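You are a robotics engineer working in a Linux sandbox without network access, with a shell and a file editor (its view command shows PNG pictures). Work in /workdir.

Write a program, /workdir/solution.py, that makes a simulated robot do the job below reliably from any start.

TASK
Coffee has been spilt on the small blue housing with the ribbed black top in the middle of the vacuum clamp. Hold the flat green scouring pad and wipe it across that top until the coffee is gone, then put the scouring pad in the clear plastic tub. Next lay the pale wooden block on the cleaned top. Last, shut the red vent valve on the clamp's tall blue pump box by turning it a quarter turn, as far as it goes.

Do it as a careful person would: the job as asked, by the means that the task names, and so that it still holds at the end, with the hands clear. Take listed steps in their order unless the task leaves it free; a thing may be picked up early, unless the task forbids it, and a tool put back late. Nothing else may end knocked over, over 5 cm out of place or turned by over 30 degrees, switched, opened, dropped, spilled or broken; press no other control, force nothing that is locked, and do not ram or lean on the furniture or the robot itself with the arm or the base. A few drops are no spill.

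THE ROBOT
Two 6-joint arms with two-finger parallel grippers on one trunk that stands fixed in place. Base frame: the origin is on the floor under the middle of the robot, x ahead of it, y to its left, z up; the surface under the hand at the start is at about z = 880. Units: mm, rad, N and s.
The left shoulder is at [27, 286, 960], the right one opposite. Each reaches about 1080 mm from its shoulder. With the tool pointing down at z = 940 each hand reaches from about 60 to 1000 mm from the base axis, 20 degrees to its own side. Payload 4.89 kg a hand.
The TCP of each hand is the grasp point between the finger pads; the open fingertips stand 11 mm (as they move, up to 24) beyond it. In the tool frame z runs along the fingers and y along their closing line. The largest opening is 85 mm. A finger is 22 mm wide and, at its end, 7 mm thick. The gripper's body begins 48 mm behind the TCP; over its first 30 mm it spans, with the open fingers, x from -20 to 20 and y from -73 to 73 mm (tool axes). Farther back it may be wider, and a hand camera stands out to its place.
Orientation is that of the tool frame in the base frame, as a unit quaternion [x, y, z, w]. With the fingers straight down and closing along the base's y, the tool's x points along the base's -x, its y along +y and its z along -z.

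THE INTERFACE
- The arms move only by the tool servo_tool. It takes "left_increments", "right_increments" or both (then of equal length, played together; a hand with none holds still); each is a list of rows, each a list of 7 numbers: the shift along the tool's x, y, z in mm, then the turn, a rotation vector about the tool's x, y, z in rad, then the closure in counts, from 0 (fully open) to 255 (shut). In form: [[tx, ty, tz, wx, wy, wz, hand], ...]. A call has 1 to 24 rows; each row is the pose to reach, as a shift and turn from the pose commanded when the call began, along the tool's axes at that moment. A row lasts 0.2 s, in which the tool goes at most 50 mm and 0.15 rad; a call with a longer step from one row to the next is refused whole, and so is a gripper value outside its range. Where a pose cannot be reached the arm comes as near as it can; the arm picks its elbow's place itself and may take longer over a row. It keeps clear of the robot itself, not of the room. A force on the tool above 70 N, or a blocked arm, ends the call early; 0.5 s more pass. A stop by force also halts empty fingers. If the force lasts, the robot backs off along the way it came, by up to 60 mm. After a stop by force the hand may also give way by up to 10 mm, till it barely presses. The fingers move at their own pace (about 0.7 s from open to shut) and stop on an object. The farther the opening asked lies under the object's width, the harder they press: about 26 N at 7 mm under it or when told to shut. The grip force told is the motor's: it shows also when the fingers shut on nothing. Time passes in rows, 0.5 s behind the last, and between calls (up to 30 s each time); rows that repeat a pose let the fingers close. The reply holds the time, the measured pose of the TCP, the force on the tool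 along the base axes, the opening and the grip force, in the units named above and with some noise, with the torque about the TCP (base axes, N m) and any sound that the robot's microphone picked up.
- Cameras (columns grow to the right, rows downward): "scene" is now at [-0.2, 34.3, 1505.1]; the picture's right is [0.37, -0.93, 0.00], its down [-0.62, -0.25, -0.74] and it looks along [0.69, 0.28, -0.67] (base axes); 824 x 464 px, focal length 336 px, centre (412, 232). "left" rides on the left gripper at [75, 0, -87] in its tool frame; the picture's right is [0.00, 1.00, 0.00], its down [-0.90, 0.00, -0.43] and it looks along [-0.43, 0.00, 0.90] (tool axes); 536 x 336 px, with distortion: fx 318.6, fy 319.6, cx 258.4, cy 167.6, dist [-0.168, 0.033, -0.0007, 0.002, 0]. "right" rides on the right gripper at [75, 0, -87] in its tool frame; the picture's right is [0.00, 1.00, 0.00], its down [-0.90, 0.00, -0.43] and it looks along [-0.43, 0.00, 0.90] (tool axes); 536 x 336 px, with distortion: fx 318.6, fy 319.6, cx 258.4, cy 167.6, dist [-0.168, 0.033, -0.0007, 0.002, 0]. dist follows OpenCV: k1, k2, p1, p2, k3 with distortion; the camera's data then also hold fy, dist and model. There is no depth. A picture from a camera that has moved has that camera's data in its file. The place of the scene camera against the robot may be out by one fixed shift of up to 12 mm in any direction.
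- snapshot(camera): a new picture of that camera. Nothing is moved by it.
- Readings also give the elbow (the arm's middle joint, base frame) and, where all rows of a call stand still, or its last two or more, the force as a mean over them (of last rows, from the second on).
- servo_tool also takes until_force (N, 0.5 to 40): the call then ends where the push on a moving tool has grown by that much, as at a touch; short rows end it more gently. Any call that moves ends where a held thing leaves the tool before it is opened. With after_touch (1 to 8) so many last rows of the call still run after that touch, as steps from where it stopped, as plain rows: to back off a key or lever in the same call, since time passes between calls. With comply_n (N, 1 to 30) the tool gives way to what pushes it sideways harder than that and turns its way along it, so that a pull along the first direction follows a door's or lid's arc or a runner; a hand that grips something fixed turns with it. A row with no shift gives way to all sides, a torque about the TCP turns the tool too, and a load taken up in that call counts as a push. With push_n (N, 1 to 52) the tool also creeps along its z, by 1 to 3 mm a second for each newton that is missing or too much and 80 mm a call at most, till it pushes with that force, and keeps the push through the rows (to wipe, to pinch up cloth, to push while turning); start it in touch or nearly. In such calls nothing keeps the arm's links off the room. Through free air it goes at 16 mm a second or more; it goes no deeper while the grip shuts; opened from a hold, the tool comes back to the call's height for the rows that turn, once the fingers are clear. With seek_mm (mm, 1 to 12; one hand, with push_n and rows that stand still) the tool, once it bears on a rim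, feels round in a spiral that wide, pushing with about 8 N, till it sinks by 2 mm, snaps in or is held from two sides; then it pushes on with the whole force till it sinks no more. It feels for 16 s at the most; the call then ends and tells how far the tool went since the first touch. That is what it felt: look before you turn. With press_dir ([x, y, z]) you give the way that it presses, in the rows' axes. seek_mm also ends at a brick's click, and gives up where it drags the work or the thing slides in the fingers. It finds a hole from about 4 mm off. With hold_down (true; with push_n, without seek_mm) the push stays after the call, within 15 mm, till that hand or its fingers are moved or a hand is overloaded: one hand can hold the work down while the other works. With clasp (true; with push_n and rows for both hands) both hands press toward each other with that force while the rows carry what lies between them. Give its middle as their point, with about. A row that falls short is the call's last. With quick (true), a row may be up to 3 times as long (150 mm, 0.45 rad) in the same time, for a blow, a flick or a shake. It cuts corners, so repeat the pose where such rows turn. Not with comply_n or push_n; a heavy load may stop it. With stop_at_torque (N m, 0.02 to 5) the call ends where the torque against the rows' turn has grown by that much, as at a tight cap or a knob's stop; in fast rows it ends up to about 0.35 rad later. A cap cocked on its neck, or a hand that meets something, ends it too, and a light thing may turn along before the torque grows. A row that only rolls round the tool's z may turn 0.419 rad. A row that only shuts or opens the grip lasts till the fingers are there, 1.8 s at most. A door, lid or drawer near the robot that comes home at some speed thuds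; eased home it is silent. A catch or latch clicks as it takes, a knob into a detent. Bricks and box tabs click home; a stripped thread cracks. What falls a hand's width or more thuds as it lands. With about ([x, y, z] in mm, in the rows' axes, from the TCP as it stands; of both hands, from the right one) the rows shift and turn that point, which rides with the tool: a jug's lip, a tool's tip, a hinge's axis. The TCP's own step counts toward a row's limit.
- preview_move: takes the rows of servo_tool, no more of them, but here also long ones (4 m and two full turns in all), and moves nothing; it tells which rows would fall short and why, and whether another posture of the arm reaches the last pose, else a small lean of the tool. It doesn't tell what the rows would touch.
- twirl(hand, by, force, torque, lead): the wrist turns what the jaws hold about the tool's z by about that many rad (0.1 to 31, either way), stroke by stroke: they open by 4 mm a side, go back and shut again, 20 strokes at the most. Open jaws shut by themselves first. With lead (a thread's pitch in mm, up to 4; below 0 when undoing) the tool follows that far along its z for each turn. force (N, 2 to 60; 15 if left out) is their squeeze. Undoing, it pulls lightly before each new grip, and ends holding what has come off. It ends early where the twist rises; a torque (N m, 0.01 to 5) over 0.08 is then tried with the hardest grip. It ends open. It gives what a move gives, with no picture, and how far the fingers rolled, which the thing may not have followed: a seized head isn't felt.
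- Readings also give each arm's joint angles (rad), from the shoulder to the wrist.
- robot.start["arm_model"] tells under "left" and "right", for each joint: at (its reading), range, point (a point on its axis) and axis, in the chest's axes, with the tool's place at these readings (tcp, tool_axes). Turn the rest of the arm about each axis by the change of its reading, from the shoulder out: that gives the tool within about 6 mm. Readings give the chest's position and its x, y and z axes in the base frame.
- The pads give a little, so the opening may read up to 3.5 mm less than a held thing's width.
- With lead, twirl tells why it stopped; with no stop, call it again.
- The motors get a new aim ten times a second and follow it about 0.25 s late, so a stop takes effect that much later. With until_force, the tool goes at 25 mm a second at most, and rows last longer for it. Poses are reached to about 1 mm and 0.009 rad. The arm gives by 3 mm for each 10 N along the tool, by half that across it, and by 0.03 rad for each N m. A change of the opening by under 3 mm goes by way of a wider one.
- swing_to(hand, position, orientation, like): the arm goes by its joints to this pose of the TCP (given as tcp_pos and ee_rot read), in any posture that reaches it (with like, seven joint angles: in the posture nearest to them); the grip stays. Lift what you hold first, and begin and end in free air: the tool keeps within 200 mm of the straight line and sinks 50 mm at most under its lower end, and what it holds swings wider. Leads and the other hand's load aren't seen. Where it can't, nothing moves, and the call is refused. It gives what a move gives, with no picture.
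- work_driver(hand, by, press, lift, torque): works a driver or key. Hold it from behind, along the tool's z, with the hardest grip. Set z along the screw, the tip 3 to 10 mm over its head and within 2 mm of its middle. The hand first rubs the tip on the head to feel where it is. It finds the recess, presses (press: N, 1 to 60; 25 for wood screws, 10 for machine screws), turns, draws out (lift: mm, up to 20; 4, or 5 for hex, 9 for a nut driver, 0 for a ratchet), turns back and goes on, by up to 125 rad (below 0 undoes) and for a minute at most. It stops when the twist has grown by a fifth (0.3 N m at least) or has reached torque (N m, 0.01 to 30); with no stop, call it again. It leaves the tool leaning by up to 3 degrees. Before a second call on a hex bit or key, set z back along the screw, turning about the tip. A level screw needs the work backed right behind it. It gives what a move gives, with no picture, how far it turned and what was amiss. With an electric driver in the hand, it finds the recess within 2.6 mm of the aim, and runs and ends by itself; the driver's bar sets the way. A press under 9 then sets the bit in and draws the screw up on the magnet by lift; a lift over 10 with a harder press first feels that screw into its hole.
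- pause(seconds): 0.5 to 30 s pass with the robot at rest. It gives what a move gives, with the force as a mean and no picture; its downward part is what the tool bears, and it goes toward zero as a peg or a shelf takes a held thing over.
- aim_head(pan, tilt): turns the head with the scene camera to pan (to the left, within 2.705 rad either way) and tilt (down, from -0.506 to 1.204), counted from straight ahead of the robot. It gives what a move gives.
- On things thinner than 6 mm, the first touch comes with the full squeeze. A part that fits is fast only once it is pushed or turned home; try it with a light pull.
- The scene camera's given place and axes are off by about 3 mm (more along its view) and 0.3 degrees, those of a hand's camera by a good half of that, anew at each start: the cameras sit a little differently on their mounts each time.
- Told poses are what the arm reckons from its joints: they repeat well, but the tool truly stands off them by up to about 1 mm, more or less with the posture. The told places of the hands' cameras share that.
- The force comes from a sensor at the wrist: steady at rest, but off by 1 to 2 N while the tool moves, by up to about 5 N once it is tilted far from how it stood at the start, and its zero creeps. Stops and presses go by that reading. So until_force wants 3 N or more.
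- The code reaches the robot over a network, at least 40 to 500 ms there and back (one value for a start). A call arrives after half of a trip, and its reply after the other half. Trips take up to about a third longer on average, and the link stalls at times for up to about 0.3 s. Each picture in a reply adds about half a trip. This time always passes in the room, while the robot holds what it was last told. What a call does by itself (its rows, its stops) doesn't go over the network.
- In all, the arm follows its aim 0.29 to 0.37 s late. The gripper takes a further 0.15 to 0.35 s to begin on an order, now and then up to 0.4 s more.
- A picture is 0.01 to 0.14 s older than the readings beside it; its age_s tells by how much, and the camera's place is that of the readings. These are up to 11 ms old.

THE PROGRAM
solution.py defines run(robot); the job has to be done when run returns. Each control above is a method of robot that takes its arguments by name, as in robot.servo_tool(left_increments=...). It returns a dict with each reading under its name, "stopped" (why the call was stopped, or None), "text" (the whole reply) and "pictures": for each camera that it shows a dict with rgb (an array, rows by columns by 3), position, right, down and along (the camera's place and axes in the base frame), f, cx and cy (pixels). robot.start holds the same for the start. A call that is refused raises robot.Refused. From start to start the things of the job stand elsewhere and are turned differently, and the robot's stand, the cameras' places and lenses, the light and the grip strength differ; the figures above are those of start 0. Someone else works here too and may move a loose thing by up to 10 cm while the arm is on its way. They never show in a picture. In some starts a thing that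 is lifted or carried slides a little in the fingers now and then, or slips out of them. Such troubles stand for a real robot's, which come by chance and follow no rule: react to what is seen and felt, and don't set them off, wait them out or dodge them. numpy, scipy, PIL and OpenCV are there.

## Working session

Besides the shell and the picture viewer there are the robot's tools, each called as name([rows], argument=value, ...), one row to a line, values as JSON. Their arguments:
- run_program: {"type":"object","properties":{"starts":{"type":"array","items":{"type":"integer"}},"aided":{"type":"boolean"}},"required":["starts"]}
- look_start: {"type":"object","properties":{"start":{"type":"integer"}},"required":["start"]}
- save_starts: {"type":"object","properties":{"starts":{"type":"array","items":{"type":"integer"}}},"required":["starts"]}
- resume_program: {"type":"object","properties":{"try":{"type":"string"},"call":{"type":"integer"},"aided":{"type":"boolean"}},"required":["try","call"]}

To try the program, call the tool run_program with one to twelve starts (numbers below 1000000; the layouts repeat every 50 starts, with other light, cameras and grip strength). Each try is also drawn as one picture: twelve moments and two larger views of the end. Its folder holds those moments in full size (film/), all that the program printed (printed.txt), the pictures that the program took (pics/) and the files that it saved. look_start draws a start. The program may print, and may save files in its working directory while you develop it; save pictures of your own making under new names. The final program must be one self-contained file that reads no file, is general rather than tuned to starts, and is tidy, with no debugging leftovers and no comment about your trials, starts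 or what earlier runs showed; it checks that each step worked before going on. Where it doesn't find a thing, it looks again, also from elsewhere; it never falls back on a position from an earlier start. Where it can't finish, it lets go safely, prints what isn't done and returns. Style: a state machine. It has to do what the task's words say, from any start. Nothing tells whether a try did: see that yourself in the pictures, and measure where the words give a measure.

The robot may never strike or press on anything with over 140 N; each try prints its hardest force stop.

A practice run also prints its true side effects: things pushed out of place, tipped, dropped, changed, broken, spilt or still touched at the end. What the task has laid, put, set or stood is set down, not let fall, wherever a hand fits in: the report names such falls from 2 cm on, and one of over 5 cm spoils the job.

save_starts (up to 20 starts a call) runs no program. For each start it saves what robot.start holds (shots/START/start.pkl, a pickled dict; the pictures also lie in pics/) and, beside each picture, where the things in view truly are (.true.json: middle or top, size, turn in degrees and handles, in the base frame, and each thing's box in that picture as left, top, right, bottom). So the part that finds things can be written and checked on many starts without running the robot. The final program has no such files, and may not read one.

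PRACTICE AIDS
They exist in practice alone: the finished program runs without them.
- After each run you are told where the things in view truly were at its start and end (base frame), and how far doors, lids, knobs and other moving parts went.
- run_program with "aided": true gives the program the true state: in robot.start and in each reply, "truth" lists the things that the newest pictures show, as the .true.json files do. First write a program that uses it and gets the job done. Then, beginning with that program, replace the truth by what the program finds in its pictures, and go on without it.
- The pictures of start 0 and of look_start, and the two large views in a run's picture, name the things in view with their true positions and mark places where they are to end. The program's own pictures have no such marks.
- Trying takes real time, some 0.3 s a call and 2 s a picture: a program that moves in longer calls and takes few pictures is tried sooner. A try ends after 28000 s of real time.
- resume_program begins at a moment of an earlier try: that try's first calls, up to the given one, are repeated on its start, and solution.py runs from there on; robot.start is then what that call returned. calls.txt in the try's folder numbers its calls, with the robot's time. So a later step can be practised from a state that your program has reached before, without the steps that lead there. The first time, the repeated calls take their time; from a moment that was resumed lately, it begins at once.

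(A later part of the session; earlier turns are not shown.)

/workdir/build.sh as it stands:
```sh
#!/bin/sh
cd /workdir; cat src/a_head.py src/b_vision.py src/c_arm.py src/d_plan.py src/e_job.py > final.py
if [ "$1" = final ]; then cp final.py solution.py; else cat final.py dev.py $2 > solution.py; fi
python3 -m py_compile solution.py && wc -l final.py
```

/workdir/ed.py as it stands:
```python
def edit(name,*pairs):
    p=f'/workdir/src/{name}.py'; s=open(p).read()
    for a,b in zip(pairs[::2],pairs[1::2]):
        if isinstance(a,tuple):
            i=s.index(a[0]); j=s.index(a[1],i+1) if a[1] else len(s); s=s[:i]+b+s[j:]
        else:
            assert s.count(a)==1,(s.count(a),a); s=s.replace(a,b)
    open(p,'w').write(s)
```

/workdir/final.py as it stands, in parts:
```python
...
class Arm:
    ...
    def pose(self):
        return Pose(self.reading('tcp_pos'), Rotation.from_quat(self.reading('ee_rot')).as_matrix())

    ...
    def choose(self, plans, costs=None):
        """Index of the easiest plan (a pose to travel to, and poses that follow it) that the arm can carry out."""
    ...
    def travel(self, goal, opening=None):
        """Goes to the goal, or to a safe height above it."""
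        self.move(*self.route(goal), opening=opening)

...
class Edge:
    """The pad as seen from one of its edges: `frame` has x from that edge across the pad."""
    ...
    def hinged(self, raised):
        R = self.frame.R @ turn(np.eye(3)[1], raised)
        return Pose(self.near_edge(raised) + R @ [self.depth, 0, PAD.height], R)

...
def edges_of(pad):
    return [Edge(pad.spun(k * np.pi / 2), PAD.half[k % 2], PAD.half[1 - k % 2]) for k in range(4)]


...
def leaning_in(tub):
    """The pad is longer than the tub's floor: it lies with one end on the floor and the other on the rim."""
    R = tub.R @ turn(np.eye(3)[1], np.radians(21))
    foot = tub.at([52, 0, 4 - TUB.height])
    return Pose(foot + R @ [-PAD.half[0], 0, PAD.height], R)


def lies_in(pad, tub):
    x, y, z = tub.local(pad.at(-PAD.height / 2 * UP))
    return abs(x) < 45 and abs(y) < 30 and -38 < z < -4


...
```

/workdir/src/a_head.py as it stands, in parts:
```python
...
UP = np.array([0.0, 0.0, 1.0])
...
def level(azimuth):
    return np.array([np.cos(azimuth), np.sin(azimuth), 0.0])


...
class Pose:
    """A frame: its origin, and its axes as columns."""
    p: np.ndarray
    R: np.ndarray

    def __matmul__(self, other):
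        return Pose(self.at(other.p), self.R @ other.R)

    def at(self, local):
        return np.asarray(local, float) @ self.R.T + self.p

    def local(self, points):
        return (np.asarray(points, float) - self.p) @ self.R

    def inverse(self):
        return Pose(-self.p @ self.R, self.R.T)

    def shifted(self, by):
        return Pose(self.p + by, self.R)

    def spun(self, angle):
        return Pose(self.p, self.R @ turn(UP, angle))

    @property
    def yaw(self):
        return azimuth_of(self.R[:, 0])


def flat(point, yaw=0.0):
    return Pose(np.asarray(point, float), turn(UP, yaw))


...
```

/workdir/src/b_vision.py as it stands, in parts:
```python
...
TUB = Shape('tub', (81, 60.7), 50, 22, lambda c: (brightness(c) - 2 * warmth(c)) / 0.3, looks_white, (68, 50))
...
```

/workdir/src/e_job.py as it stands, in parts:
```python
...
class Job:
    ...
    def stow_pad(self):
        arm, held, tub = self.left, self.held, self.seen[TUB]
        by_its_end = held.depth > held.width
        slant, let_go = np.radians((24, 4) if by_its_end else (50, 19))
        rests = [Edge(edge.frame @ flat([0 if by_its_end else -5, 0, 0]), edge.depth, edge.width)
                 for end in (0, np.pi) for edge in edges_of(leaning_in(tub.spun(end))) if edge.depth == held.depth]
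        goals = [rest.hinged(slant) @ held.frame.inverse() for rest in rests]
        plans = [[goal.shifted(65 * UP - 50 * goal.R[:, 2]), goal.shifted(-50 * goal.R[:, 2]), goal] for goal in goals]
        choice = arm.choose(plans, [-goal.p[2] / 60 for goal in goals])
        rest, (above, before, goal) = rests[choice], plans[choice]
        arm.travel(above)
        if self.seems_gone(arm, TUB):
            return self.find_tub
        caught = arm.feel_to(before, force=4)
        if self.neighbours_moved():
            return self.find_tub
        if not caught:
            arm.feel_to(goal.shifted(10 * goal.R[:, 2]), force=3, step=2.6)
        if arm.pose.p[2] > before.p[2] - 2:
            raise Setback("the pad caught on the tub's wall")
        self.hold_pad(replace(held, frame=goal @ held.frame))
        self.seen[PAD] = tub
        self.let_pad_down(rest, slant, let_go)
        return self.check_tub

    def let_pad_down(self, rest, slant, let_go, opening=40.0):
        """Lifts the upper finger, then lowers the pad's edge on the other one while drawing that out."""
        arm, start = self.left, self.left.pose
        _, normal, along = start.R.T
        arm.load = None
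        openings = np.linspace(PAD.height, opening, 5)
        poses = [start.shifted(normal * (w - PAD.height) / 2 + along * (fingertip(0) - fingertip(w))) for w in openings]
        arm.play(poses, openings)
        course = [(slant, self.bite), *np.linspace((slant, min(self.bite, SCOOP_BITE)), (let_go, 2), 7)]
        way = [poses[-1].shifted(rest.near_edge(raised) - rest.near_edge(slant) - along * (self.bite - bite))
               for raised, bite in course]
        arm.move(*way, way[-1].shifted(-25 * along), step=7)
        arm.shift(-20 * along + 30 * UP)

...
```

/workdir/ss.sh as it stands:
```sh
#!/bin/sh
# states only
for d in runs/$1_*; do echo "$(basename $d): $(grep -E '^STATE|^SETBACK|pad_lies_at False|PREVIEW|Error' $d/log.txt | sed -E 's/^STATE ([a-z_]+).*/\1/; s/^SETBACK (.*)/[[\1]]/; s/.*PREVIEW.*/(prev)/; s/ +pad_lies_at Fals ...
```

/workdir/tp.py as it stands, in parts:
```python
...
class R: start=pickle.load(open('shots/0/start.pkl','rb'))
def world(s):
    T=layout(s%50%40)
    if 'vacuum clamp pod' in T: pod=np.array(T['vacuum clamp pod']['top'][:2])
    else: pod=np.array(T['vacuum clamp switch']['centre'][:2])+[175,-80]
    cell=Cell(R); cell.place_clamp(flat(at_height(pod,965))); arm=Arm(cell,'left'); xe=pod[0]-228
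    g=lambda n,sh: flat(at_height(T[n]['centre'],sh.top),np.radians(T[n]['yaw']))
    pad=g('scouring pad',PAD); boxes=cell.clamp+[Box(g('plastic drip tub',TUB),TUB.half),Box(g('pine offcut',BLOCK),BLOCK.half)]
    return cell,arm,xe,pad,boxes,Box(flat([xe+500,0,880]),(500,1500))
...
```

```bash
cd /workdir && ./ss.sh 026; grep -h still_at runs/026*/log.txt | awk '{printf "%s %s, ", $2,$4}'
```

```text
026_start14: S T W stow_pad [[Dropped it slipped out of the left hand]] nb find_pad nudge_pad nb find_pad nudge_pad nb S S S S T stow_pad [[Dropped it slipped out of the left hand]] nb S nudge_pad nb S T TUB B check_block V clear_hands 
026_start15: S T wipe regrip_pad W TUB B [[Dropped it slipped out of the left hand]] B check_block V clear_hands 
026_start16: S (moved) (moved) S nb S S T W TUB B check_block V clear_hands 
026_start17: S T W TUB B check_block V clear_hands 
026_start18: S T W TUB B check_block V clear_hands 
026_start19: S T W TUB B check_block V clear_hands 
026_start20: S T W stow_pad [[Dropped it slipped out of the left hand]] nb find_pad nudge_pad nb find_pad nudge_pad nb find_pad nudge_pad nb S nudge_pad nb S S T stow_pad [[Setback the left arm finds no way there]] find_tub stow_pad [[Setback the left arm finds no way there]] find_tub stow_pad [[Setback the left arm finds no way there]] find_tub stow_pad [[Setback the left arm finds no way there]] find_tub give_up clear_hands 
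026_start21: S T W TUB B check_block V clear_hands 
026_start22: S S T W stow_pad [[Dropped it slipped out of the left hand]] nb find_pad nudge_pad nb find_pad nudge_pad nb find_pad nudge_pad nb S nudge_pad nb S S T TUB B [[Dropped it slipped out of the left hand]] B [[Dropped it slipped out of the left hand]] B check_block V clear_hands 
026_start24: S S T W TUB B check_block V clear_hands 
tub q0.84, block q0.93, tub q0.69, block q0.93, block q0.84, tub q0.75, block q0.78, tub q0.72, block q0.85, tub q0.81, block q0.86, tub q0.88, block q1.00, tub q0.75, block q0.89, tub q0.84, block q0.93, block q0.78, block q0.88, tub q0.75, block q0.95, 
```

```bash
cd /workdir && for s in 14 20 22; do grep -B3 "SETBACK Dropped" runs/026_start$s/log.txt | grep -E " l n" | cut -c1-110; grep -h loose_pad runs/026_start$s/log.txt | sed -E 's/.*ctr//; s/ +/ /g; s/\.0//g' | sed -n '3,9p' | tr '\n' ';'; echo; done
cat > /tmp/e.py <<'E'
import sys; sys.path.insert(0,'/workdir')
from ed import edit
edit('d_plan',"def lies_in(pad, tub):",'''def ways_into(tub, held):
    """(cost, the held edge at rest, the slant over that, the hand's poses) for each way of putting the pad in.

    The pad goes in along its own plane, so it doesn't matter how far it stands out of the fingers.
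    """
    slants, short = ((24, 36, 48), 0) if held.is_end else ((50, 62, 74), 5)
    ways = []
    for end, (rank, slant) in product((0, np.pi), enumerate(np.radians(slants))):
        for edge in edges_of(leaning_in(tub.spun(end))):
            if edge.is_end == held.is_end:
                rest = replace(edge, frame=edge.frame @ flat([-short, 0, 0]))
                goal = rest.hinged(slant) @ held.frame.inverse()
                before = goal.shifted(-50 * goal.R[:, 2])
                ways.append((1.5 * rank - goal.p[2] / 60, rest, slant, [before.shifted(65 * UP), before, goal]))
    return ways


def lies_in(pad, tub):''',
'''    @property
    def lift(self):''','''    @property
    def is_end(self):
        return self.depth > self.width

    @property
    def lift(self):''')
edit('e_job',
("        arm, held, tub = self.left, self.held, self.seen[TUB]","        arm.travel(above)"),
'''        arm, held, tub = self.left, self.held, self.seen[TUB]
        ways = ways_into(tub, held)
        _, rest, slant, (above, before, goal) = ways[arm.choose([way[-1] for way in ways], [way[0] for way in ways])]
''',
"self.let_pad_down(rest, slant, let_go)","self.let_pad_down(rest, slant)",
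"def let_pad_down(self, rest, slant, let_go, opening=40.0):","def let_pad_down(self, rest, slant, opening=40.0):",
"        course = [(slant, self.bite),","        let_go = np.radians(4 if rest.is_end else 19)\n        course = [(slant, self.bite),")
E
python3 /tmp/e.py; ./build.sh dev; cat > t9.py <<'E'
from tp import *
from collections import Counter
C=Counter(); rng=np.random.default_rng(0)
for s in range(40):
    cell,arm,xe,pad,boxes,bench=world(s)
    for k in range(6):
        tub=boxes[-2].pose.shifted(level(rng.uniform(0,7))*(90 if k else 0))
        if tub.p[0]<xe+70: continue
        for d,w,z in ((50,75,38),(75,50,60)):
            held=Edge(Pose(np.array([rng.uniform(-25,25),4.5,z]),np.array([[0,1,0],[0,0,1],[1,0,0.]])),d,w)
            W=ways_into(tub,held); c=[w[0]+2*max(map(arm.strain,w[-1])) for w in W]
            r=round(np.degrees(W[np.argmin(c)][2])) if np.isfinite(min(c)) else None
            C[k>0,d,r]+=1
            if r is None: print(s,k,d,tub.p.round(),np.degrees(tub.yaw).round())
print(C)
E
python3 t9.py
```

```text
   #65 t139.1 l n24  [427.9, 121.1, 1104.7] F [-1.5, -2.7, -1.8] w 4.0  
   #66 t142.8 l n24  [404.0, 219.1, 1115.3] F [-0.7, 1.2, 0.5] w 0.0 row 15 (left hand): the held thing left t
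   #183 t365.7 l n3  [248.3, 169.0, 998.1] F [5.2, -2.1, -0.1] w 4.0  
   #185 t369.7 l n17  [344.8, 260.7, 1064.6] F [1.9, 0.7, 2.0] w 0.0 row 14 (left hand): the held thing left t
 [459. 194. 916.] TRUE [457, 193, 916] y-167 t156; [458. 194. 915.] TRUE [457, 193, 916] y-167 t156; loose_pad None; [417. 187. 905.] TRUE [416, 186, 906] y-167 t163; [393. 183. 881.] TRUE [392, 182, 884] y-166 t180; [392. 183. 883.] TRUE [392, 182, 884] y-166 t180; [418. 76. 883.] TRUE [418, 75, 884] y-167 t180;
   #62 t108.5 l n24  [467.1, 34.2, 1067.7] F [1.2, -0.6, 0.5] w 0.0 row 9 (left hand): the held thing left the
 [462. -24. 892.] TRUE [461, -22, 893] y0 t170; [462. -22. 892.] TRUE [461, -22, 893] y0 t170; [402. -3. 891.] TRUE [400, -3, 891] y-13 t174; [346. 22. 890.] TRUE [345, 22, 890] y-22 t175; [354. 43. 883.] TRUE [355, 43, 884] y-21 t180; [355. 42. 884.] TRUE [355, 43, 884] y-21 t180; [290. 66. 884.] TRUE [289, 67, 884] y-21 t180;
   #77 t148.1 l n24  [448.4, 30.7, 1069.4] F [-0.8, 0.7, 0.8] w 0.0 row 11 (left hand): the held thing left th
   #215 t419.9 l n1  [745.0, 72.9, 906.8] F [0.2, -0.5, 2.3] w 60.0  
   #217 t425.5 l n18  [458.3, 29.3, 990.7] F [0.5, -0.4, -0.2] w 0.0 row 18 (left hand): the held thing left t
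   #226 t438.5 l n1  [470.3, 23.4, 906.0] F [0.0, 0.4, 0.8] w 60.0  
   #228 t441.1 l n10  [470.4, -80.6, 1036.4] F [0.2, 1.4, -0.6] w 0.0 row 9 (left hand): the held thing left t
 [242. 176. 887.] TRUE [243, 176, 885] y104 t0; [453. -21. 892.] TRUE [453, -20, 893] y2 t10; [453. -20. 893.] TRUE [453, -20, 893] y2 t10; [510. -5. 892.] TRUE [510, -5, 892] y11 t7; [484. 34. 889.] TRUE [485, 34, 890] y38 t4; [468. 55. 884.] TRUE [468, 54, 885] y38 t0; [424. 110. 884.] TRUE [424, 110, 885] y38 t0;
1479 final.py
Counter({(True, 50, 50): 190, (True, 75, 24): 178, (False, 50, 50): 40, (False, 75, 24): 36, (True, 75, 36): 11, (False, 75, 36): 4, (True, 75, 48): 1})
```

run_program(starts=[20,25,26,28,29,30,31,32,33,34], aided=true)

```text
start 20: the program ran to its end; ended at 208 s after 109 calls; force stops 0; side effects: none; picture: runs/027_start20/film.png
truly, at the start (base frame, mm): scouring pad middle [292.0, 253.0, 884.0], turned 126.0 degrees; plastic drip tub middle [486.0, 526.0, 905.0], turned 170.0 degrees; pine offcut middle [552.0, 119.0, 898.0], turned 143.0 degrees; vacuum clamp pod top [458.0, -160.0, 965.0], turned -90.0 degrees; vacuum clamp vent valve middle [723.0, -210.0, 1061.0], turned to 90.0 degrees (shut 0.0, open 90.0); vacuum clamp switch middle [283.0, -80.0, 916.0], slid to 0.0 (shut 0.0, open 14.0); cabinet hinge arm middle [712.0, 349.0, 904.0], turned to -0.0 degrees (shut 0.0, open 100.0)
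truly, at the end (base frame, mm): scouring pad middle [484.0, 529.0, 907.0], turned 170.0 degrees; plastic drip tub middle [486.0, 529.0, 905.0], turned 170.0 degrees; pine offcut middle [456.0, -162.0, 983.0], turned 180.0 degrees; vacuum clamp pod top [458.0, -160.0, 965.0], turned -90.0 degrees; vacuum clamp vent valve middle [723.0, -210.0, 1061.0], turned to -0.0 degrees (shut 0.0, open 90.0); bare fibreboard door middle [458.0, -674.0, 925.0], turned -88.0 degrees; bare fibreboard door middle [458.0, -672.0, 907.0], turned -89.0 degrees; bare fibreboard door middle [458.0, -670.0, 889.0], turned -90.0 degrees; cabinet hinge arm middle [712.0, 349.0, 904.0], turned to -0.0 degrees (shut 0.0, open 100.0)
truly, parts that move: vacuum clamp vent valve turns from 0 (shut) to 90 (open) degrees: 90 at the start, -0 to 90 on the way, -0 at the end; vacuum clamp switch slides from 0 (shut) to 14 (open) mm: 0 at the start, 0 to 0 on the way, 0 at the end; cabinet hinge arm turns from 0 (shut) to 100 (open) degrees: -0 at the start, -0 to -0 on the way, -0 at the end; cabinet hinge arm turns from 0 (shut) to 100 (open) degrees: -0 at the start, -0 to -0 on the way, -0 at the end; cabinet hinge arm turns from 0 (shut) to 100 (open) degrees: -0 at the start, -0 to -0 on the way, -0 at the end; cabinet hinge arm turns from 0 (shut) to 100 (open) degrees: -0 at the start, -0 to -0 on the way, -0 at the end; cabinet hinge arm turns from 0 (shut) to 100 (open) degrees: -0 at the start, -0 to -0 on the way, -0 at the end; cabinet hinge arm turns from 0 (shut) to 100 (open) degrees: -0 at the start, -0 to -0 on the way, -0 at the end
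The job is done.

start 25: the program ran to its end; ended at 225 s after 114 calls; force stops 0; side effects: none; picture: runs/027_start25/film.png
truly, at the start (base frame, mm): scouring pad middle [418.0, 172.0, 885.0], turned 54.0 degrees; plastic drip tub middle [487.0, 457.0, 905.0], turned -173.0 degrees; pine offcut middle [619.0, 212.0, 898.0], turned -48.0 degrees; vacuum clamp pod top [558.0, -210.0, 965.0], turned -90.0 degrees; vacuum clamp vent valve middle [823.0, -260.0, 1061.0], turned to 90.0 degrees (shut 0.0, open 90.0); vacuum clamp switch middle [383.0, -130.0, 916.0], slid to 0.0 (shut 0.0, open 14.0)
truly, at the end (base frame, mm): scouring pad middle [506.0, 461.0, 914.0], turned -173.0 degrees; plastic drip tub middle [485.0, 458.0, 905.0], turned -173.0 degrees; pine offcut middle [559.0, -208.0, 983.0], turned 0.0 degrees; vacuum clamp pod top [558.0, -210.0, 965.0], turned -90.0 degrees; vacuum clamp vent valve middle [823.0, -260.0, 1061.0], turned to -0.0 degrees (shut 0.0, open 90.0); bare fibreboard door middle [558.0, -724.0, 925.0], turned -88.0 degrees
truly, parts that move: vacuum clamp vent valve turns from 0 (shut) to 90 (open) degrees: 90 at the start, -0 to 90 on the way, -0 at the end; vacuum clamp switch slides from 0 (shut) to 14 (open) mm: 0 at the start, 0 to 0 on the way, 0 at the end; cabinet hinge arm turns from 0 (shut) to 100 (open) degrees: -0 at the start, -0 to -0 on the way, -0 at the end; cabinet hinge arm turns from 0 (shut) to 100 (open) degrees: -0 at the start, -0 to -0 on the way, -0 at the end; cabinet hinge arm turns from 0 (shut) to 100 (open) degrees: -0 at the start, -0 to -0 on the way, -0 at the end; cabinet hinge arm turns from 0 (shut) to 100 (open) degrees: -0 at the start, -0 to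 -0 on the way, -0 at the end; cabinet hinge arm turns from 0 (shut) to 100 (open) degrees: -0 at the start, -0 to -0 on the way, -0 at the end; cabinet hinge arm turns from 0 (shut) to 100 (open) degrees: -0 at the start, -0 to -0 on the way, -0 at the end
The job is done.

start 26: the program ran to its end; ended at 260 s after 131 calls; force stops 0; side effects: none; picture: runs/027_start26/film.png
truly, at the start (base frame, mm): scouring pad middle [340.0, 439.0, 885.0], turned -82.0 degrees; plastic drip tub middle [531.0, 674.0, 905.0], turned -157.0 degrees; pine offcut middle [584.0, 276.0, 898.0], turned 81.0 degrees; vacuum clamp pod top [508.0, -160.0, 965.0], turned -90.0 degrees; vacuum clamp vent valve middle [773.0, -210.0, 1061.0], turned to 90.0 degrees (shut 0.0, open 90.0); vacuum clamp switch middle [333.0, -80.0, 916.0], slid to 0.0 (shut 0.0, open 14.0)
truly, at the end (base frame, mm): scouring pad middle [539.0, 677.0, 912.0], turned 19.0 degrees; plastic drip tub middle [530.0, 677.0, 905.0], turned -158.0 degrees; pine offcut middle [509.0, -161.0, 983.0], turned 0.0 degrees; vacuum clamp pod top [508.0, -160.0, 965.0], turned -90.0 degrees; vacuum clamp vent valve middle [773.0, -210.0, 1061.0], turned to -0.0 degrees (shut 0.0, open 90.0); bare fibreboard door middle [508.0, -674.0, 925.0], turned -88.0 degrees; bare fibreboard door middle [508.0, -672.0, 907.0], turned -89.0 degrees; bare fibreboard door middle [508.0, -670.0, 889.0], turned -90.0 degrees
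truly, parts that move: vacuum clamp vent valve turns from 0 (shut) to 90 (open) degrees: 90 at the start, -0 to 90 on the way, -0 at the end; vacuum clamp switch slides from 0 (shut) to 14 (open) mm: 0 at the start, 0 to 0 on the way, 0 at the end; cabinet hinge arm turns from 0 (shut) to 100 (open) degrees: -0 at the start, -0 to -0 on the way, -0 at the end; cabinet hinge arm turns from 0 (shut) to 100 (open) degrees: -0 at the start, -0 to -0 on the way, -0 at the end; cabinet hinge arm turns from 0 (shut) to 100 (open) degrees: -0 at the start, -0 to -0 on the way, -0 at the end; cabinet hinge arm turns from 0 (shut) to 100 (open) degrees: -0 at the start, -0 to -0 on the way, -0 at the end; cabinet hinge arm turns from 0 (shut) to 100 (open) degrees: -0 at the start, -0 to -0 on the way, -0 at the end; cabinet hinge arm turns from 0 (shut) to 100 (open) degrees: -0 at the start, -0 to -0 on the way, -0 at the end
The job is done.

start 28: the program ran to its end; ended at 294 s after 143 calls; force stops 0; side effects: none; picture: runs/027_start28/film.png
truly, at the start (base frame, mm): scouring pad middle [339.0, 202.0, 885.0], turned 136.0 degrees; plastic drip tub middle [546.0, 336.0, 905.0], turned 30.0 degrees; pine offcut middle [444.0, 56.0, 898.0], turned 172.0 degrees; vacuum clamp pod top [458.0, -160.0, 965.0], turned -90.0 degrees; vacuum clamp vent valve middle [723.0, -210.0, 1061.0], turned to 90.0 degrees (shut 0.0, open 90.0); vacuum clamp switch middle [283.0, -80.0, 916.0], slid to 0.0 (shut 0.0, open 14.0); vacuum clamp plug middle [897.0, -230.0, 1000.0], turned -90.0 degrees
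truly, at the end (base frame, mm): scouring pad middle [537.0, 332.0, 912.0], turned -146.0 degrees; plastic drip tub middle [544.0, 340.0, 905.0], turned 31.0 degrees; pine offcut middle [457.0, -161.0, 983.0], turned 180.0 degrees; vacuum clamp pod top [458.0, -160.0, 965.0], turned -90.0 degrees; vacuum clamp vent valve middle [723.0, -210.0, 1061.0], turned to 0.0 degrees (shut 0.0, open 90.0); bare fibreboard door middle [458.0, -674.0, 925.0], turned -88.0 degrees; bare fibreboard door middle [458.0, -672.0, 907.0], turned -89.0 degrees; bare fibreboard door middle [458.0, -670.0, 889.0], turned -90.0 degrees; cabinet hinge arm middle [711.0, 350.0, 904.0], turned to -0.0 degrees (shut 0.0, open 100.0)
truly, parts that move: vacuum clamp vent valve turns from 0 (shut) to 90 (open) degrees: 90 at the start, 0 to 90 on the way, 0 at the end; vacuum clamp switch slides from 0 (shut) to 14 (open) mm: 0 at the start, 0 to 0 on the way, 0 at the end; cabinet hinge arm turns from 0 (shut) to 100 (open) degrees: -0 at the start, -0 to -0 on the way, -0 at the end; cabinet hinge arm turns from 0 (shut) to 100 (open) degrees: -0 at the start, -0 to -0 on the way, -0 at the end; cabinet hinge arm turns from 0 (shut) to 100 (open) degrees: -0 at the start, -0 to -0 on the way, -0 at the end; cabinet hinge arm turns from 0 (shut) to 100 (open) degrees: -0 at the start, -0 to -0 on the way, -0 at the end; cabinet hinge arm turns from 0 (shut) to 100 (open) degrees: -0 at the start, -0 to -0 on the way, -0 at the end; cabinet hinge arm turns from 0 (shut) to 100 (open) degrees: -0 at the start, -0 to -0 on the way, -0 at the end
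check_tub: the pad is not in the tub
The job is done.

start 29: the program ran to its end; ended at 276 s after 115 calls; force stops 0; side effects: none; picture: runs/027_start29/film.png
truly, at the start (base frame, mm): scouring pad middle [345.0, 12.0, 885.0], turned 178.0 degrees; plastic drip tub middle [507.0, 506.0, 905.0], turned -90.0 degrees; pine offcut middle [826.0, 116.0, 898.0], turned -174.0 degrees; vacuum clamp pod top [508.0, -260.0, 965.0], turned -90.0 degrees; vacuum clamp vent valve middle [773.0, -310.0, 1061.0], turned to 90.0 degrees (shut 0.0, open 90.0); vacuum clamp switch middle [333.0, -180.0, 916.0], slid to 0.0 (shut 0.0, open 14.0)
truly, at the end (base frame, mm): scouring pad middle [506.0, 489.0, 913.0], turned -91.0 degrees; plastic drip tub middle [506.0, 507.0, 905.0], turned -90.0 degrees; pine offcut middle [509.0, -258.0, 983.0], turned 180.0 degrees; vacuum clamp pod top [508.0, -260.0, 965.0], turned -90.0 degrees; vacuum clamp vent valve middle [773.0, -310.0, 1061.0], turned to -0.0 degrees (shut 0.0, open 90.0)
truly, parts that move: vacuum clamp vent valve turns from 0 (shut) to 90 (open) degrees: 90 at the start, -0 to 90 on the way, -0 at the end; vacuum clamp switch slides from 0 (shut) to 14 (open) mm: 0 at the start, 0 to 0 on the way, 0 at the end; cabinet hinge arm turns from 0 (shut) to 100 (open) degrees: -0 at the start, -0 to -0 on the way, -0 at the end; cabinet hinge arm turns from 0 (shut) to 100 (open) degrees: -0 at the start, -0 to -0 on the way, -0 at the end; cabinet hinge arm turns from 0 (shut) to 100 (open) degrees: -0 at the start, -0 to -0 on the way, -0 at the end; cabinet hinge arm turns from 0 (shut) to 100 (open) degrees: -0 at the start, -0 to -0 on the way, -0 at the end; cabinet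 hinge arm turns from 0 (shut) to 100 (open) degrees: -0 at the start, -0 to -0 on the way, -0 at the end; cabinet hinge arm turns from 0 (shut) to 100 (open) degrees: -0 at the start, -0 to -0 on the way, -0 at the end
The job is done.

start 30: the program ran to its end; ended at 280 s after 144 calls; force stops 1, the hardest at 70 N; side effects: drip tub was pushed out of place; picture: runs/027_start30/film.png
truly, at the start (base frame, mm): scouring pad middle [402.0, 273.0, 885.0], turned -4.0 degrees; plastic drip tub middle [539.0, 550.0, 905.0], turned -28.0 degrees; pine offcut middle [589.0, 271.0, 898.0], turned -72.0 degrees; vacuum clamp pod top [458.0, -210.0, 965.0], turned -90.0 degrees; vacuum clamp vent valve middle [723.0, -260.0, 1061.0], turned to 90.0 degrees (shut 0.0, open 90.0); vacuum clamp switch middle [283.0, -130.0, 916.0], slid to 0.0 (shut 0.0, open 14.0); cabinet hinge arm middle [712.0, 400.0, 904.0], turned to -0.0 degrees (shut 0.0, open 100.0); cabinet hinge arm middle [712.0, 299.0, 904.0], turned to -0.0 degrees (shut 0.0, open 100.0); cabinet hinge middle [711.0, 334.0, 891.0], turned -90.0 degrees; cabinet hinge middle [711.0, 435.0, 891.0], turned -89.0 degrees; cabinet hinge arm middle [712.0, 500.0, 904.0], turned to -0.0 degrees (shut 0.0, open 100.0); cabinet hinge arm middle [784.0, 400.0, 904.0], turned to -0.0 degrees (shut 0.0, open 100.0); cabinet hinge middle [712.0, 535.0, 891.0], turned -89.0 degrees; cabinet hinge arm middle [783.0, 301.0, 904.0], turned to -0.0 degrees (shut 0.0, open 100.0); cabinet hinge middle [783.0, 336.0, 891.0], turned -91.0 degrees; hinge tray middle [783.0, 410.0, 900.0], turned -90.0 degrees
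truly, at the end (base frame, mm): scouring pad middle [523.0, 561.0, 926.0], turned -31.0 degrees; plastic drip tub middle [573.0, 531.0, 924.0], turned -29.0 degrees; pine offcut middle [458.0, -209.0, 983.0], turned -180.0 degrees; vacuum clamp pod top [458.0, -210.0, 965.0], turned -90.0 degrees; vacuum clamp vent valve middle [723.0, -260.0, 1061.0], turned to -0.0 degrees (shut 0.0, open 90.0); bare fibreboard door middle [458.0, -724.0, 925.0], turned -88.0 degrees; bare fibreboard door middle [458.0, -722.0, 907.0], turned -89.0 degrees; cabinet hinge arm middle [712.0, 299.0, 904.0], turned to -0.0 degrees (shut 0.0, open 100.0); cabinet hinge arm middle [712.0, 400.0, 904.0], turned to -0.0 degrees (shut 0.0, open 100.0); bare fibreboard door middle [458.0, -720.0, 889.0], turned -90.0 degrees
truly, parts that move: vacuum clamp vent valve turns from 0 (shut) to 90 (open) degrees: 90 at the start, -0 to 90 on the way, -0 at the end; vacuum clamp switch slides from 0 (shut) to 14 (open) mm: 0 at the start, 0 to 0 on the way, 0 at the end; cabinet hinge arm turns from 0 (shut) to 100 (open) degrees: -0 at the start, -0 to -0 on the way, -0 at the end; cabinet hinge arm turns from 0 (shut) to 100 (open) degrees: -0 at the start, -0 to -0 on the way, -0 at the end; cabinet hinge arm turns from 0 (shut) to 100 (open) degrees: -0 at the start, -0 to -0 on the way, -0 at the end; cabinet hinge arm turns from 0 (shut) to 100 (open) degrees: -0 at the start, -0 to -0 on the way, -0 at the end; cabinet hinge arm turns from 0 (shut) to 100 (open) degrees: -0 at the start, -0 to -0 on the way, -0 at the end; cabinet hinge arm turns from 0 (shut) to 100 (open) degrees: -0 at the start, -0 to -0 on the way, -0 at the end
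stow_pad: stopped in row 13 (left hand): the force on the tool passed its limit at 70 N (the readings are from after the stop); the commanded pose is now the measured one
The job is done.

start 31: the program ran to its end; ended at 257 s after 116 calls; force stops 0; side effects: none; picture: runs/027_start31/film.png
truly, at the start (base frame, mm): scouring pad middle [446.0, 203.0, 885.0], turned 64.0 degrees; plastic drip tub middle [534.0, 545.0, 905.0], turned 83.0 degrees; pine offcut middle [813.0, 116.0, 898.0], turned -7.0 degrees; vacuum clamp pod top [508.0, -260.0, 965.0], turned -90.0 degrees; vacuum clamp vent valve middle [773.0, -310.0, 1061.0], turned to 90.0 degrees (shut 0.0, open 90.0); vacuum clamp switch middle [333.0, -180.0, 916.0], slid to 0.0 (shut 0.0, open 14.0)
truly, at the end (base frame, mm): scouring pad middle [531.0, 525.0, 914.0], turned 82.0 degrees; plastic drip tub middle [534.0, 546.0, 905.0], turned 83.0 degrees; pine offcut middle [507.0, -259.0, 983.0], turned 0.0 degrees; vacuum clamp pod top [508.0, -260.0, 965.0], turned -90.0 degrees; vacuum clamp vent valve middle [773.0, -310.0, 1061.0], turned to 0.1 degrees (shut 0.0, open 90.0)
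truly, parts that move: vacuum clamp vent valve turns from 0 (shut) to 90 (open) degrees: 90 at the start, 0 to 90 on the way, 0.1 at the end; vacuum clamp switch slides from 0 (shut) to 14 (open) mm: 0 at the start, 0 to 0 on the way, 0 at the end; cabinet hinge arm turns from 0 (shut) to 100 (open) degrees: -0 at the start, -0 to -0 on the way, -0 at the end; cabinet hinge arm turns from 0 (shut) to 100 (open) degrees: -0 at the start, -0 to -0 on the way, -0 at the end; cabinet hinge arm turns from 0 (shut) to 100 (open) degrees: -0 at the start, -0 to -0 on the way, -0 at the end; cabinet hinge arm turns from 0 (shut) to 100 (open) degrees: -0 at the start, -0 to -0 on the way, -0 at the end; cabinet hinge arm turns from 0 (shut) to 100 (open) degrees: -0 at the start, -0 to -0 on the way, -0 at the end; cabinet hinge arm turns from 0 (shut) to 100 (open) degrees: -0 at the start, -0 to -0 on the way, -0 at the end
The job is done.

start 32: the program ran to its end; ended at 528 s after 291 calls; force stops 0; side effects: none; picture: runs/027_start32/film.png
truly, at the start (base frame, mm): scouring pad middle [342.0, -1.0, 885.0], turned 51.0 degrees; plastic drip tub middle [561.0, 164.0, 905.0], turned -159.0 degrees; pine offcut middle [722.0, 14.0, 898.0], turned -97.0 degrees; vacuum clamp pod top [508.0, -260.0, 965.0], turned -90.0 degrees; vacuum clamp vent valve middle [773.0, -310.0, 1061.0], turned to 90.0 degrees (shut 0.0, open 90.0); vacuum clamp switch middle [333.0, -180.0, 916.0], slid to 0.0 (shut 0.0, open 14.0)
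truly, at the end (base frame, mm): scouring pad middle [546.0, 158.0, 913.0], turned 20.0 degrees; plastic drip tub middle [562.0, 164.0, 905.0], turned -159.0 degrees; pine offcut middle [507.0, -260.0, 983.0], turned 180.0 degrees; vacuum clamp pod top [508.0, -260.0, 965.0], turned -90.0 degrees; vacuum clamp vent valve middle [773.0, -310.0, 1061.0], turned to -0.0 degrees (shut 0.0, open 90.0)
truly, parts that move: vacuum clamp vent valve turns from 0 (shut) to 90 (open) degrees: 90 at the start, -0 to 90 on the way, -0 at the end; vacuum clamp switch slides from 0 (shut) to 14 (open) mm: 0 at the start, 0 to 0 on the way, 0 at the end; cabinet hinge arm turns from 0 (shut) to 100 (open) degrees: -0 at the start, -0 to -0 on the way, -0 at the end; cabinet hinge arm turns from 0 (shut) to 100 (open) degrees: -0 at the start, -0 to -0 on the way, -0 at the end; cabinet hinge arm turns from 0 (shut) to 100 (open) degrees: -0 at the start, -0 to -0 on the way, -0 at the end; cabinet hinge arm turns from 0 (shut) to 100 (open) degrees: -0 at the start, -0 to -0 on the way, -0 at the end; cabinet hinge arm turns from 0 (shut) to 100 (open) degrees: -0 at the start, -0 to -0 on the way, -0 at the end; cabinet hinge arm turns from 0 (shut) to 100 (open) degrees: -0 at the start, -0 to -0 on the way, -0 at the end
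stow_pad: it slipped out of the left hand
lay_block: it slipped out of the right hand
The job is done.

start 33: the program ran to its end; ended at 247 s after 127 calls; force stops 0; side effects: none; picture: runs/027_start33/film.png
truly, at the start (base frame, mm): scouring pad middle [435.0, 53.0, 885.0], turned 48.0 degrees; plastic drip tub middle [427.0, 256.0, 905.0], turned -175.0 degrees; pine offcut middle [783.0, 23.0, 898.0], turned -59.0 degrees; vacuum clamp pod top [558.0, -260.0, 965.0], turned -90.0 degrees; vacuum clamp vent valve middle [823.0, -310.0, 1061.0], turned to 90.0 degrees (shut 0.0, open 90.0); vacuum clamp switch middle [383.0, -180.0, 916.0], slid to 0.0 (shut 0.0, open 14.0)
truly, at the end (base frame, mm): scouring pad middle [434.0, 257.0, 912.0], turned -179.0 degrees; plastic drip tub middle [427.0, 260.0, 905.0], turned -176.0 degrees; pine offcut middle [557.0, -259.0, 983.0], turned 120.0 degrees; vacuum clamp pod top [558.0, -260.0, 965.0], turned -90.0 degrees; vacuum clamp vent valve middle [823.0, -310.0, 1061.0], turned to 0.1 degrees (shut 0.0, open 90.0)
truly, parts that move: vacuum clamp vent valve turns from 0 (shut) to 90 (open) degrees: 90 at the start, -0 to 90 on the way, 0.1 at the end; vacuum clamp switch slides from 0 (shut) to 14 (open) mm: 0 at the start, 0 to 0 on the way, 0 at the end; cabinet hinge arm turns from 0 (shut) to 100 (open) degrees: -0 at the start, -0 to -0 on the way, -0 at the end; cabinet hinge arm turns from 0 (shut) to 100 (open) degrees: -0 at the start, -0 to -0 on the way, -0 at the end; cabinet hinge arm turns from 0 (shut) to 100 (open) degrees: -0 at the start, -0 to -0 on the way, -0 at the end; cabinet hinge arm turns from 0 (shut) to 100 (open) degrees: -0 at the start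, -0 to -0 on the way, -0 at the end; cabinet hinge arm turns from 0 (shut) to 100 (open) degrees: -0 at the start, -0 to -0 on the way, -0 at the end; cabinet hinge arm turns from 0 (shut) to 100 (open) degrees: -0 at the start, -0 to -0 on the way, -0 at the end
The job is done.

start 34: the program ran to its end; ended at 264 s after 136 calls; force stops 0; side effects: none; picture: runs/027_start34/film.png
truly, at the start (base frame, mm): scouring pad middle [451.0, 237.0, 885.0], turned -166.0 degrees; plastic drip tub middle [635.0, 425.0, 905.0], turned 14.0 degrees; pine offcut middle [640.0, 99.0, 898.0], turned -153.0 degrees; vacuum clamp pod top [558.0, -210.0, 965.0], turned -90.0 degrees; vacuum clamp vent valve middle [823.0, -260.0, 1061.0], turned to 90.0 degrees (shut 0.0, open 90.0); vacuum clamp switch middle [383.0, -130.0, 916.0], slid to 0.0 (shut 0.0, open 14.0)
truly, at the end (base frame, mm): scouring pad middle [623.0, 421.0, 913.0], turned -165.0 degrees; plastic drip tub middle [638.0, 426.0, 905.0], turned 14.0 degrees; pine offcut middle [559.0, -210.0, 983.0], turned 180.0 degrees; vacuum clamp pod top [558.0, -210.0, 965.0], turned -90.0 degrees; vacuum clamp vent valve middle [823.0, -260.0, 1061.0], turned to -0.0 degrees (shut 0.0, open 90.0); bare fibreboard door middle [558.0, -724.0, 925.0], turned -88.0 degrees
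truly, parts that move: vacuum clamp vent valve turns from 0 (shut) to 90 (open) degrees: 90 at the start, -0 to 90 on the way, -0 at the end; vacuum clamp switch slides from 0 (shut) to 14 (open) mm: 0 at the start, 0 to 0 on the way, 0 at the end; cabinet hinge arm turns from 0 (shut) to 100 (open) degrees: -0 at the start, -0 to -0 on the way, -0 at the end; cabinet hinge arm turns from 0 (shut) to 100 (open) degrees: -0 at the start, -0 to -0 on the way, -0 at the end; cabinet hinge arm turns from 0 (shut) to 100 (open) degrees: -0 at the start, -0 to -0 on the way, -0 at the end; cabinet hinge arm turns from 0 (shut) to 100 (open) degrees: -0 at the start, -0 to -0 on the way, -0 at the end; cabinet hinge arm turns from 0 (shut) to 100 (open) degrees: -0 at the start, -0 to -0 on the way, -0 at the end; cabinet hinge arm turns from 0 (shut) to 100 (open) degrees: -0 at the start, -0 to -0 on the way, -0 at the end
lay_block: it slipped out of the left hand
The job is done.
```

```bash
cd /workdir && sed -i 's#s/find_neighbours/nb/g#s/find_neighbours/nb/g; s/find_pad nudge_pad nb/N/g; s/Dropped it slipped out of the (left|right) hand/SLIP/g#' ss.sh && ./ss.sh 027
```

```text
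027_start20: S T W TUB B check_block V clear_hands 
027_start25: S T W TUB B check_block V clear_hands 
027_start26: S S T W TUB B check_block V clear_hands 
027_start28: S T W TUB [[Setback the pad is not in the tub]] nb N find_pad check_tub B check_block V clear_hands 
027_start29: S T W TUB B check_block V clear_hands 
027_start30: S S T W stow_pad [[Setback stopped in row 13 (left hand): the force on the tool passed its limit at 70 N (the readings are from after the stop); the commanded pose is now the measured one]] nb find_pad check_tub B check_block V clear_hands 
027_start31: S T W TUB B check_block V clear_hands 
027_start32: S S T W stow_pad [[SLIP]] nb N S nudge_pad nb S find_block take_block find_block take_block set_block_aside S S S S S T TUB B [[SLIP]] B check_block V clear_hands 
027_start33: S T W TUB B (prev) (prev) (prev) (prev) (prev) (prev) (prev) (prev) (prev) (prev) (prev) check_block V clear_hands 
027_start34: S S T W TUB B [[SLIP]] B check_block V clear_hands 
```

```bash
cd /workdir && for s in 30 28; do grep HELD runs/027_start$s/log.txt | cut -c1-45; sed -n '/STATE stow_pad/,/STATE find_block/p' runs/027_start$s/log.txt | sed -E 's/blk \[[^]]*\] y[^ ]* t[0-9]* //; s/\.0([],])/\1/g' | cut -c1-135 | grep -vE "locate .* None| r n" | head -19; echo; done; grep -m2 -B4 PREVIEW runs/027_start33/log.txt | cut -c1-200
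```

```text
  HELD d75 [ 0.5  4.5 53.6] turn 0.0 cam [-0.
  HELD d75 [ 2.1  4.5 60.7] turn -0.5 cam [-0
  HELD d75 [ 1.6  4.5 61.1] turn -0.9 cam [-0
  HELD d75 [ 1.7  4.5 51.2] turn -0.9 cam [-0
STATE stow_pad #76 t134.3
   #78 t140.1 l n24  [569.5, 254.1, 1062.7] F [0.1, 2.8, -1.3] w 4.3  
   #79 t145.6 l n24  [546.4, 468.5, 1038.3] F [-0.1, 2.3, -1.4] w 4.3  
   #80 t151.2 l n24  [481.3, 566.1, 1032.5] F [-0.4, 2.1, -1.3] w 4.3  
   #81 t153.1 l n6  [450.7, 594.2, 1033.1] F [0.1, 2.1, -1.2] w 4.3  
  #82 snap left pad [503, 561, 1030] y-34.0 t3 tub [539, 550, 905] y-28.0 t0
  still_at tub True q0.94 [-3.4  4.5  0. ]
   #83 t157.4 l n17 {'until_force': 4} [451.1, 593.6, 952] F [-0.2, 2.1, -1] w 4.3  
  #84 snap scene pad [503, 560, 949] y-34.0 t3 tub [539, 550, 905] y-28.0 t0
  locate tub (541.7,551.3,930.0) -28.5 q0.88 ERR [ 2.7  1.3 -0. ]
  locate block (592,272.9,916.0) -72.0 q0.93 ERR [3.  1.9 0. ]
   #85 t162.9 l n23 {'until_force': 3} [503.8, 566.4, 948.7] F [-0.9, 2.6, -1.2] w 4.3  
  HELD d75 [ 1.7  4.5 51.2] turn -0.9 cam [-0.9  0.7  3.7] [ 1.6  2.2 -4.6]
   #86 t164.6 l n5  [505.6, 565.4, 963.9] F [-0.3, 3, -0.6] w 40.0  
   #87 t167.7 l n21  [476.9, 581.4, 941.8] F [0.1, 2.6, -0.5] w 44.3 row 13 (left hand): the force on the tool passed its limit at 70 
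SETBACK Setback stopped in row 13 (left hand): the force on the tool passed its limit at 70 N (the readings are from after the stop); t
   #88 t169.2 l n10  [440, 599.5, 942.3] F [-0.2, 2.5, -0.8] w 40.0 row 5 (left hand): the arm was blocked; the commanded pose is no 
STATE find_neighbours #88 t169.2
   #91 t174.4 l n24  [440.1, 599.3, 989.8] F [0, 2.4, -1] w 85.2 row 4 (left hand): the arm was blocked; the commanded pose is no 

  HELD d50 [-20.    4.5  27.5] turn 0.2 cam [
  HELD d50 [-17.    4.5  34.1] turn -1.4 cam 
  HELD d50 [-17.1   4.5  34.1] turn -1.5 cam 
  HELD d50 [-17.2   4.5  36.6] turn -1.4 cam 
STATE stow_pad #63 t126.8
   #65 t133.3 l n24  [491.7, 75.6, 1072.2] F [0.4, 0.7, 0.3] w 4.0  
   #66 t139.1 l n24  [526.6, 243.3, 1081.3] F [0.8, -1, 0.4] w 4.0  
   #67 t141.2 l n6  [570.4, 306.7, 1079.2] F [0.7, -1.4, -0.5] w 4.0  
  #68 snap left pad [562, 329, 1046] y-146.0 t53 tub [546, 336, 905] y30.0 t0
  still_at tub True q0.62 [ 0.9 -0.7  0. ]
   #69 t145.1 l n13 {'until_force': 4} [570.3, 307, 1015.5] F [1.1, -1.8, 0.1] w 4.0  
  #70 snap scene pad [562, 330, 983] y-146.0 t53 tub [546, 336, 905] y30.0 t0
  locate tub (538.3,332.1,930.0) 29.2 q0.88 ERR [-7.7 -3.9 -0. ]
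  locate block (436,54.4,916.0) 172.6 q1.00 ERR [-8.  -1.6  0. ]
   #71 t150.6 l n24 {'until_force': 3} [542.9, 325.9, 981.5] F [1.1, -1.1, 1.4] w 4.4 row 21 (left hand): the force on the tool changed
  HELD d50 [-17.2   4.5  36.6] turn -1.4 cam [-0.6  0.7  4. ] [ 1.3 -2.2 -3.1]
   #72 t152.6 l n5  [540, 338.5, 990] F [0.8, -2, 0.4] w 40.4  
   #73 t157.3 l n19  [575.1, 279.2, 990.6] F [0.4, -1.1, 0.1] w 40.4  
   #74 t158.8 l n2  [586.5, 270.9, 1034.9] F [0.7, -1.2, 0] w 40.4  
STATE check_tub #74 t158.8
   #77 t167.0 l n10  [568.8, 374.7, 1063.9] F [0.6, 0.3, 0] w 85.2  
  #78 snap left pad [541, 339, 938] y-142.0 t38 tub [544, 340, 905] y31.0 t0
  loose_pad (539.6,341.5,938.6) -142.3 tilt 42 ctr [540. 339. 935.] TRUE [541, 339, 938] y-142.0 t38

  still_at block True q0.97 [0.5 0.  0. ]
   #86 t170.0 l n11 {'until_force': 5.0} [781.8, 22.6, 906.0] F [0.0, 0.3, 0.4] w 75.3  
   #87 t172.3 l n1  [781.5, 22.8, 906.1] F [-0.3, 0.4, 1.6] w 60.1  
STATE lay_block #87 t172.3
  #88 PREVIEW left hand would fall short: row 6, 7, 8, 9, 10 (row 6: joint 3 at its end (1 is at the shoulder); short by 29.0 mm and 0.0 rad; another posture of the arm reaches the las
  #89 PREVIEW left hand would fall short: row 6, 7, 8, 9, 10 (row 6: joint 3 at its end (1 is at the shoulder); short by 28.0 mm and 0.0 rad; another posture of the arm reaches the las
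```

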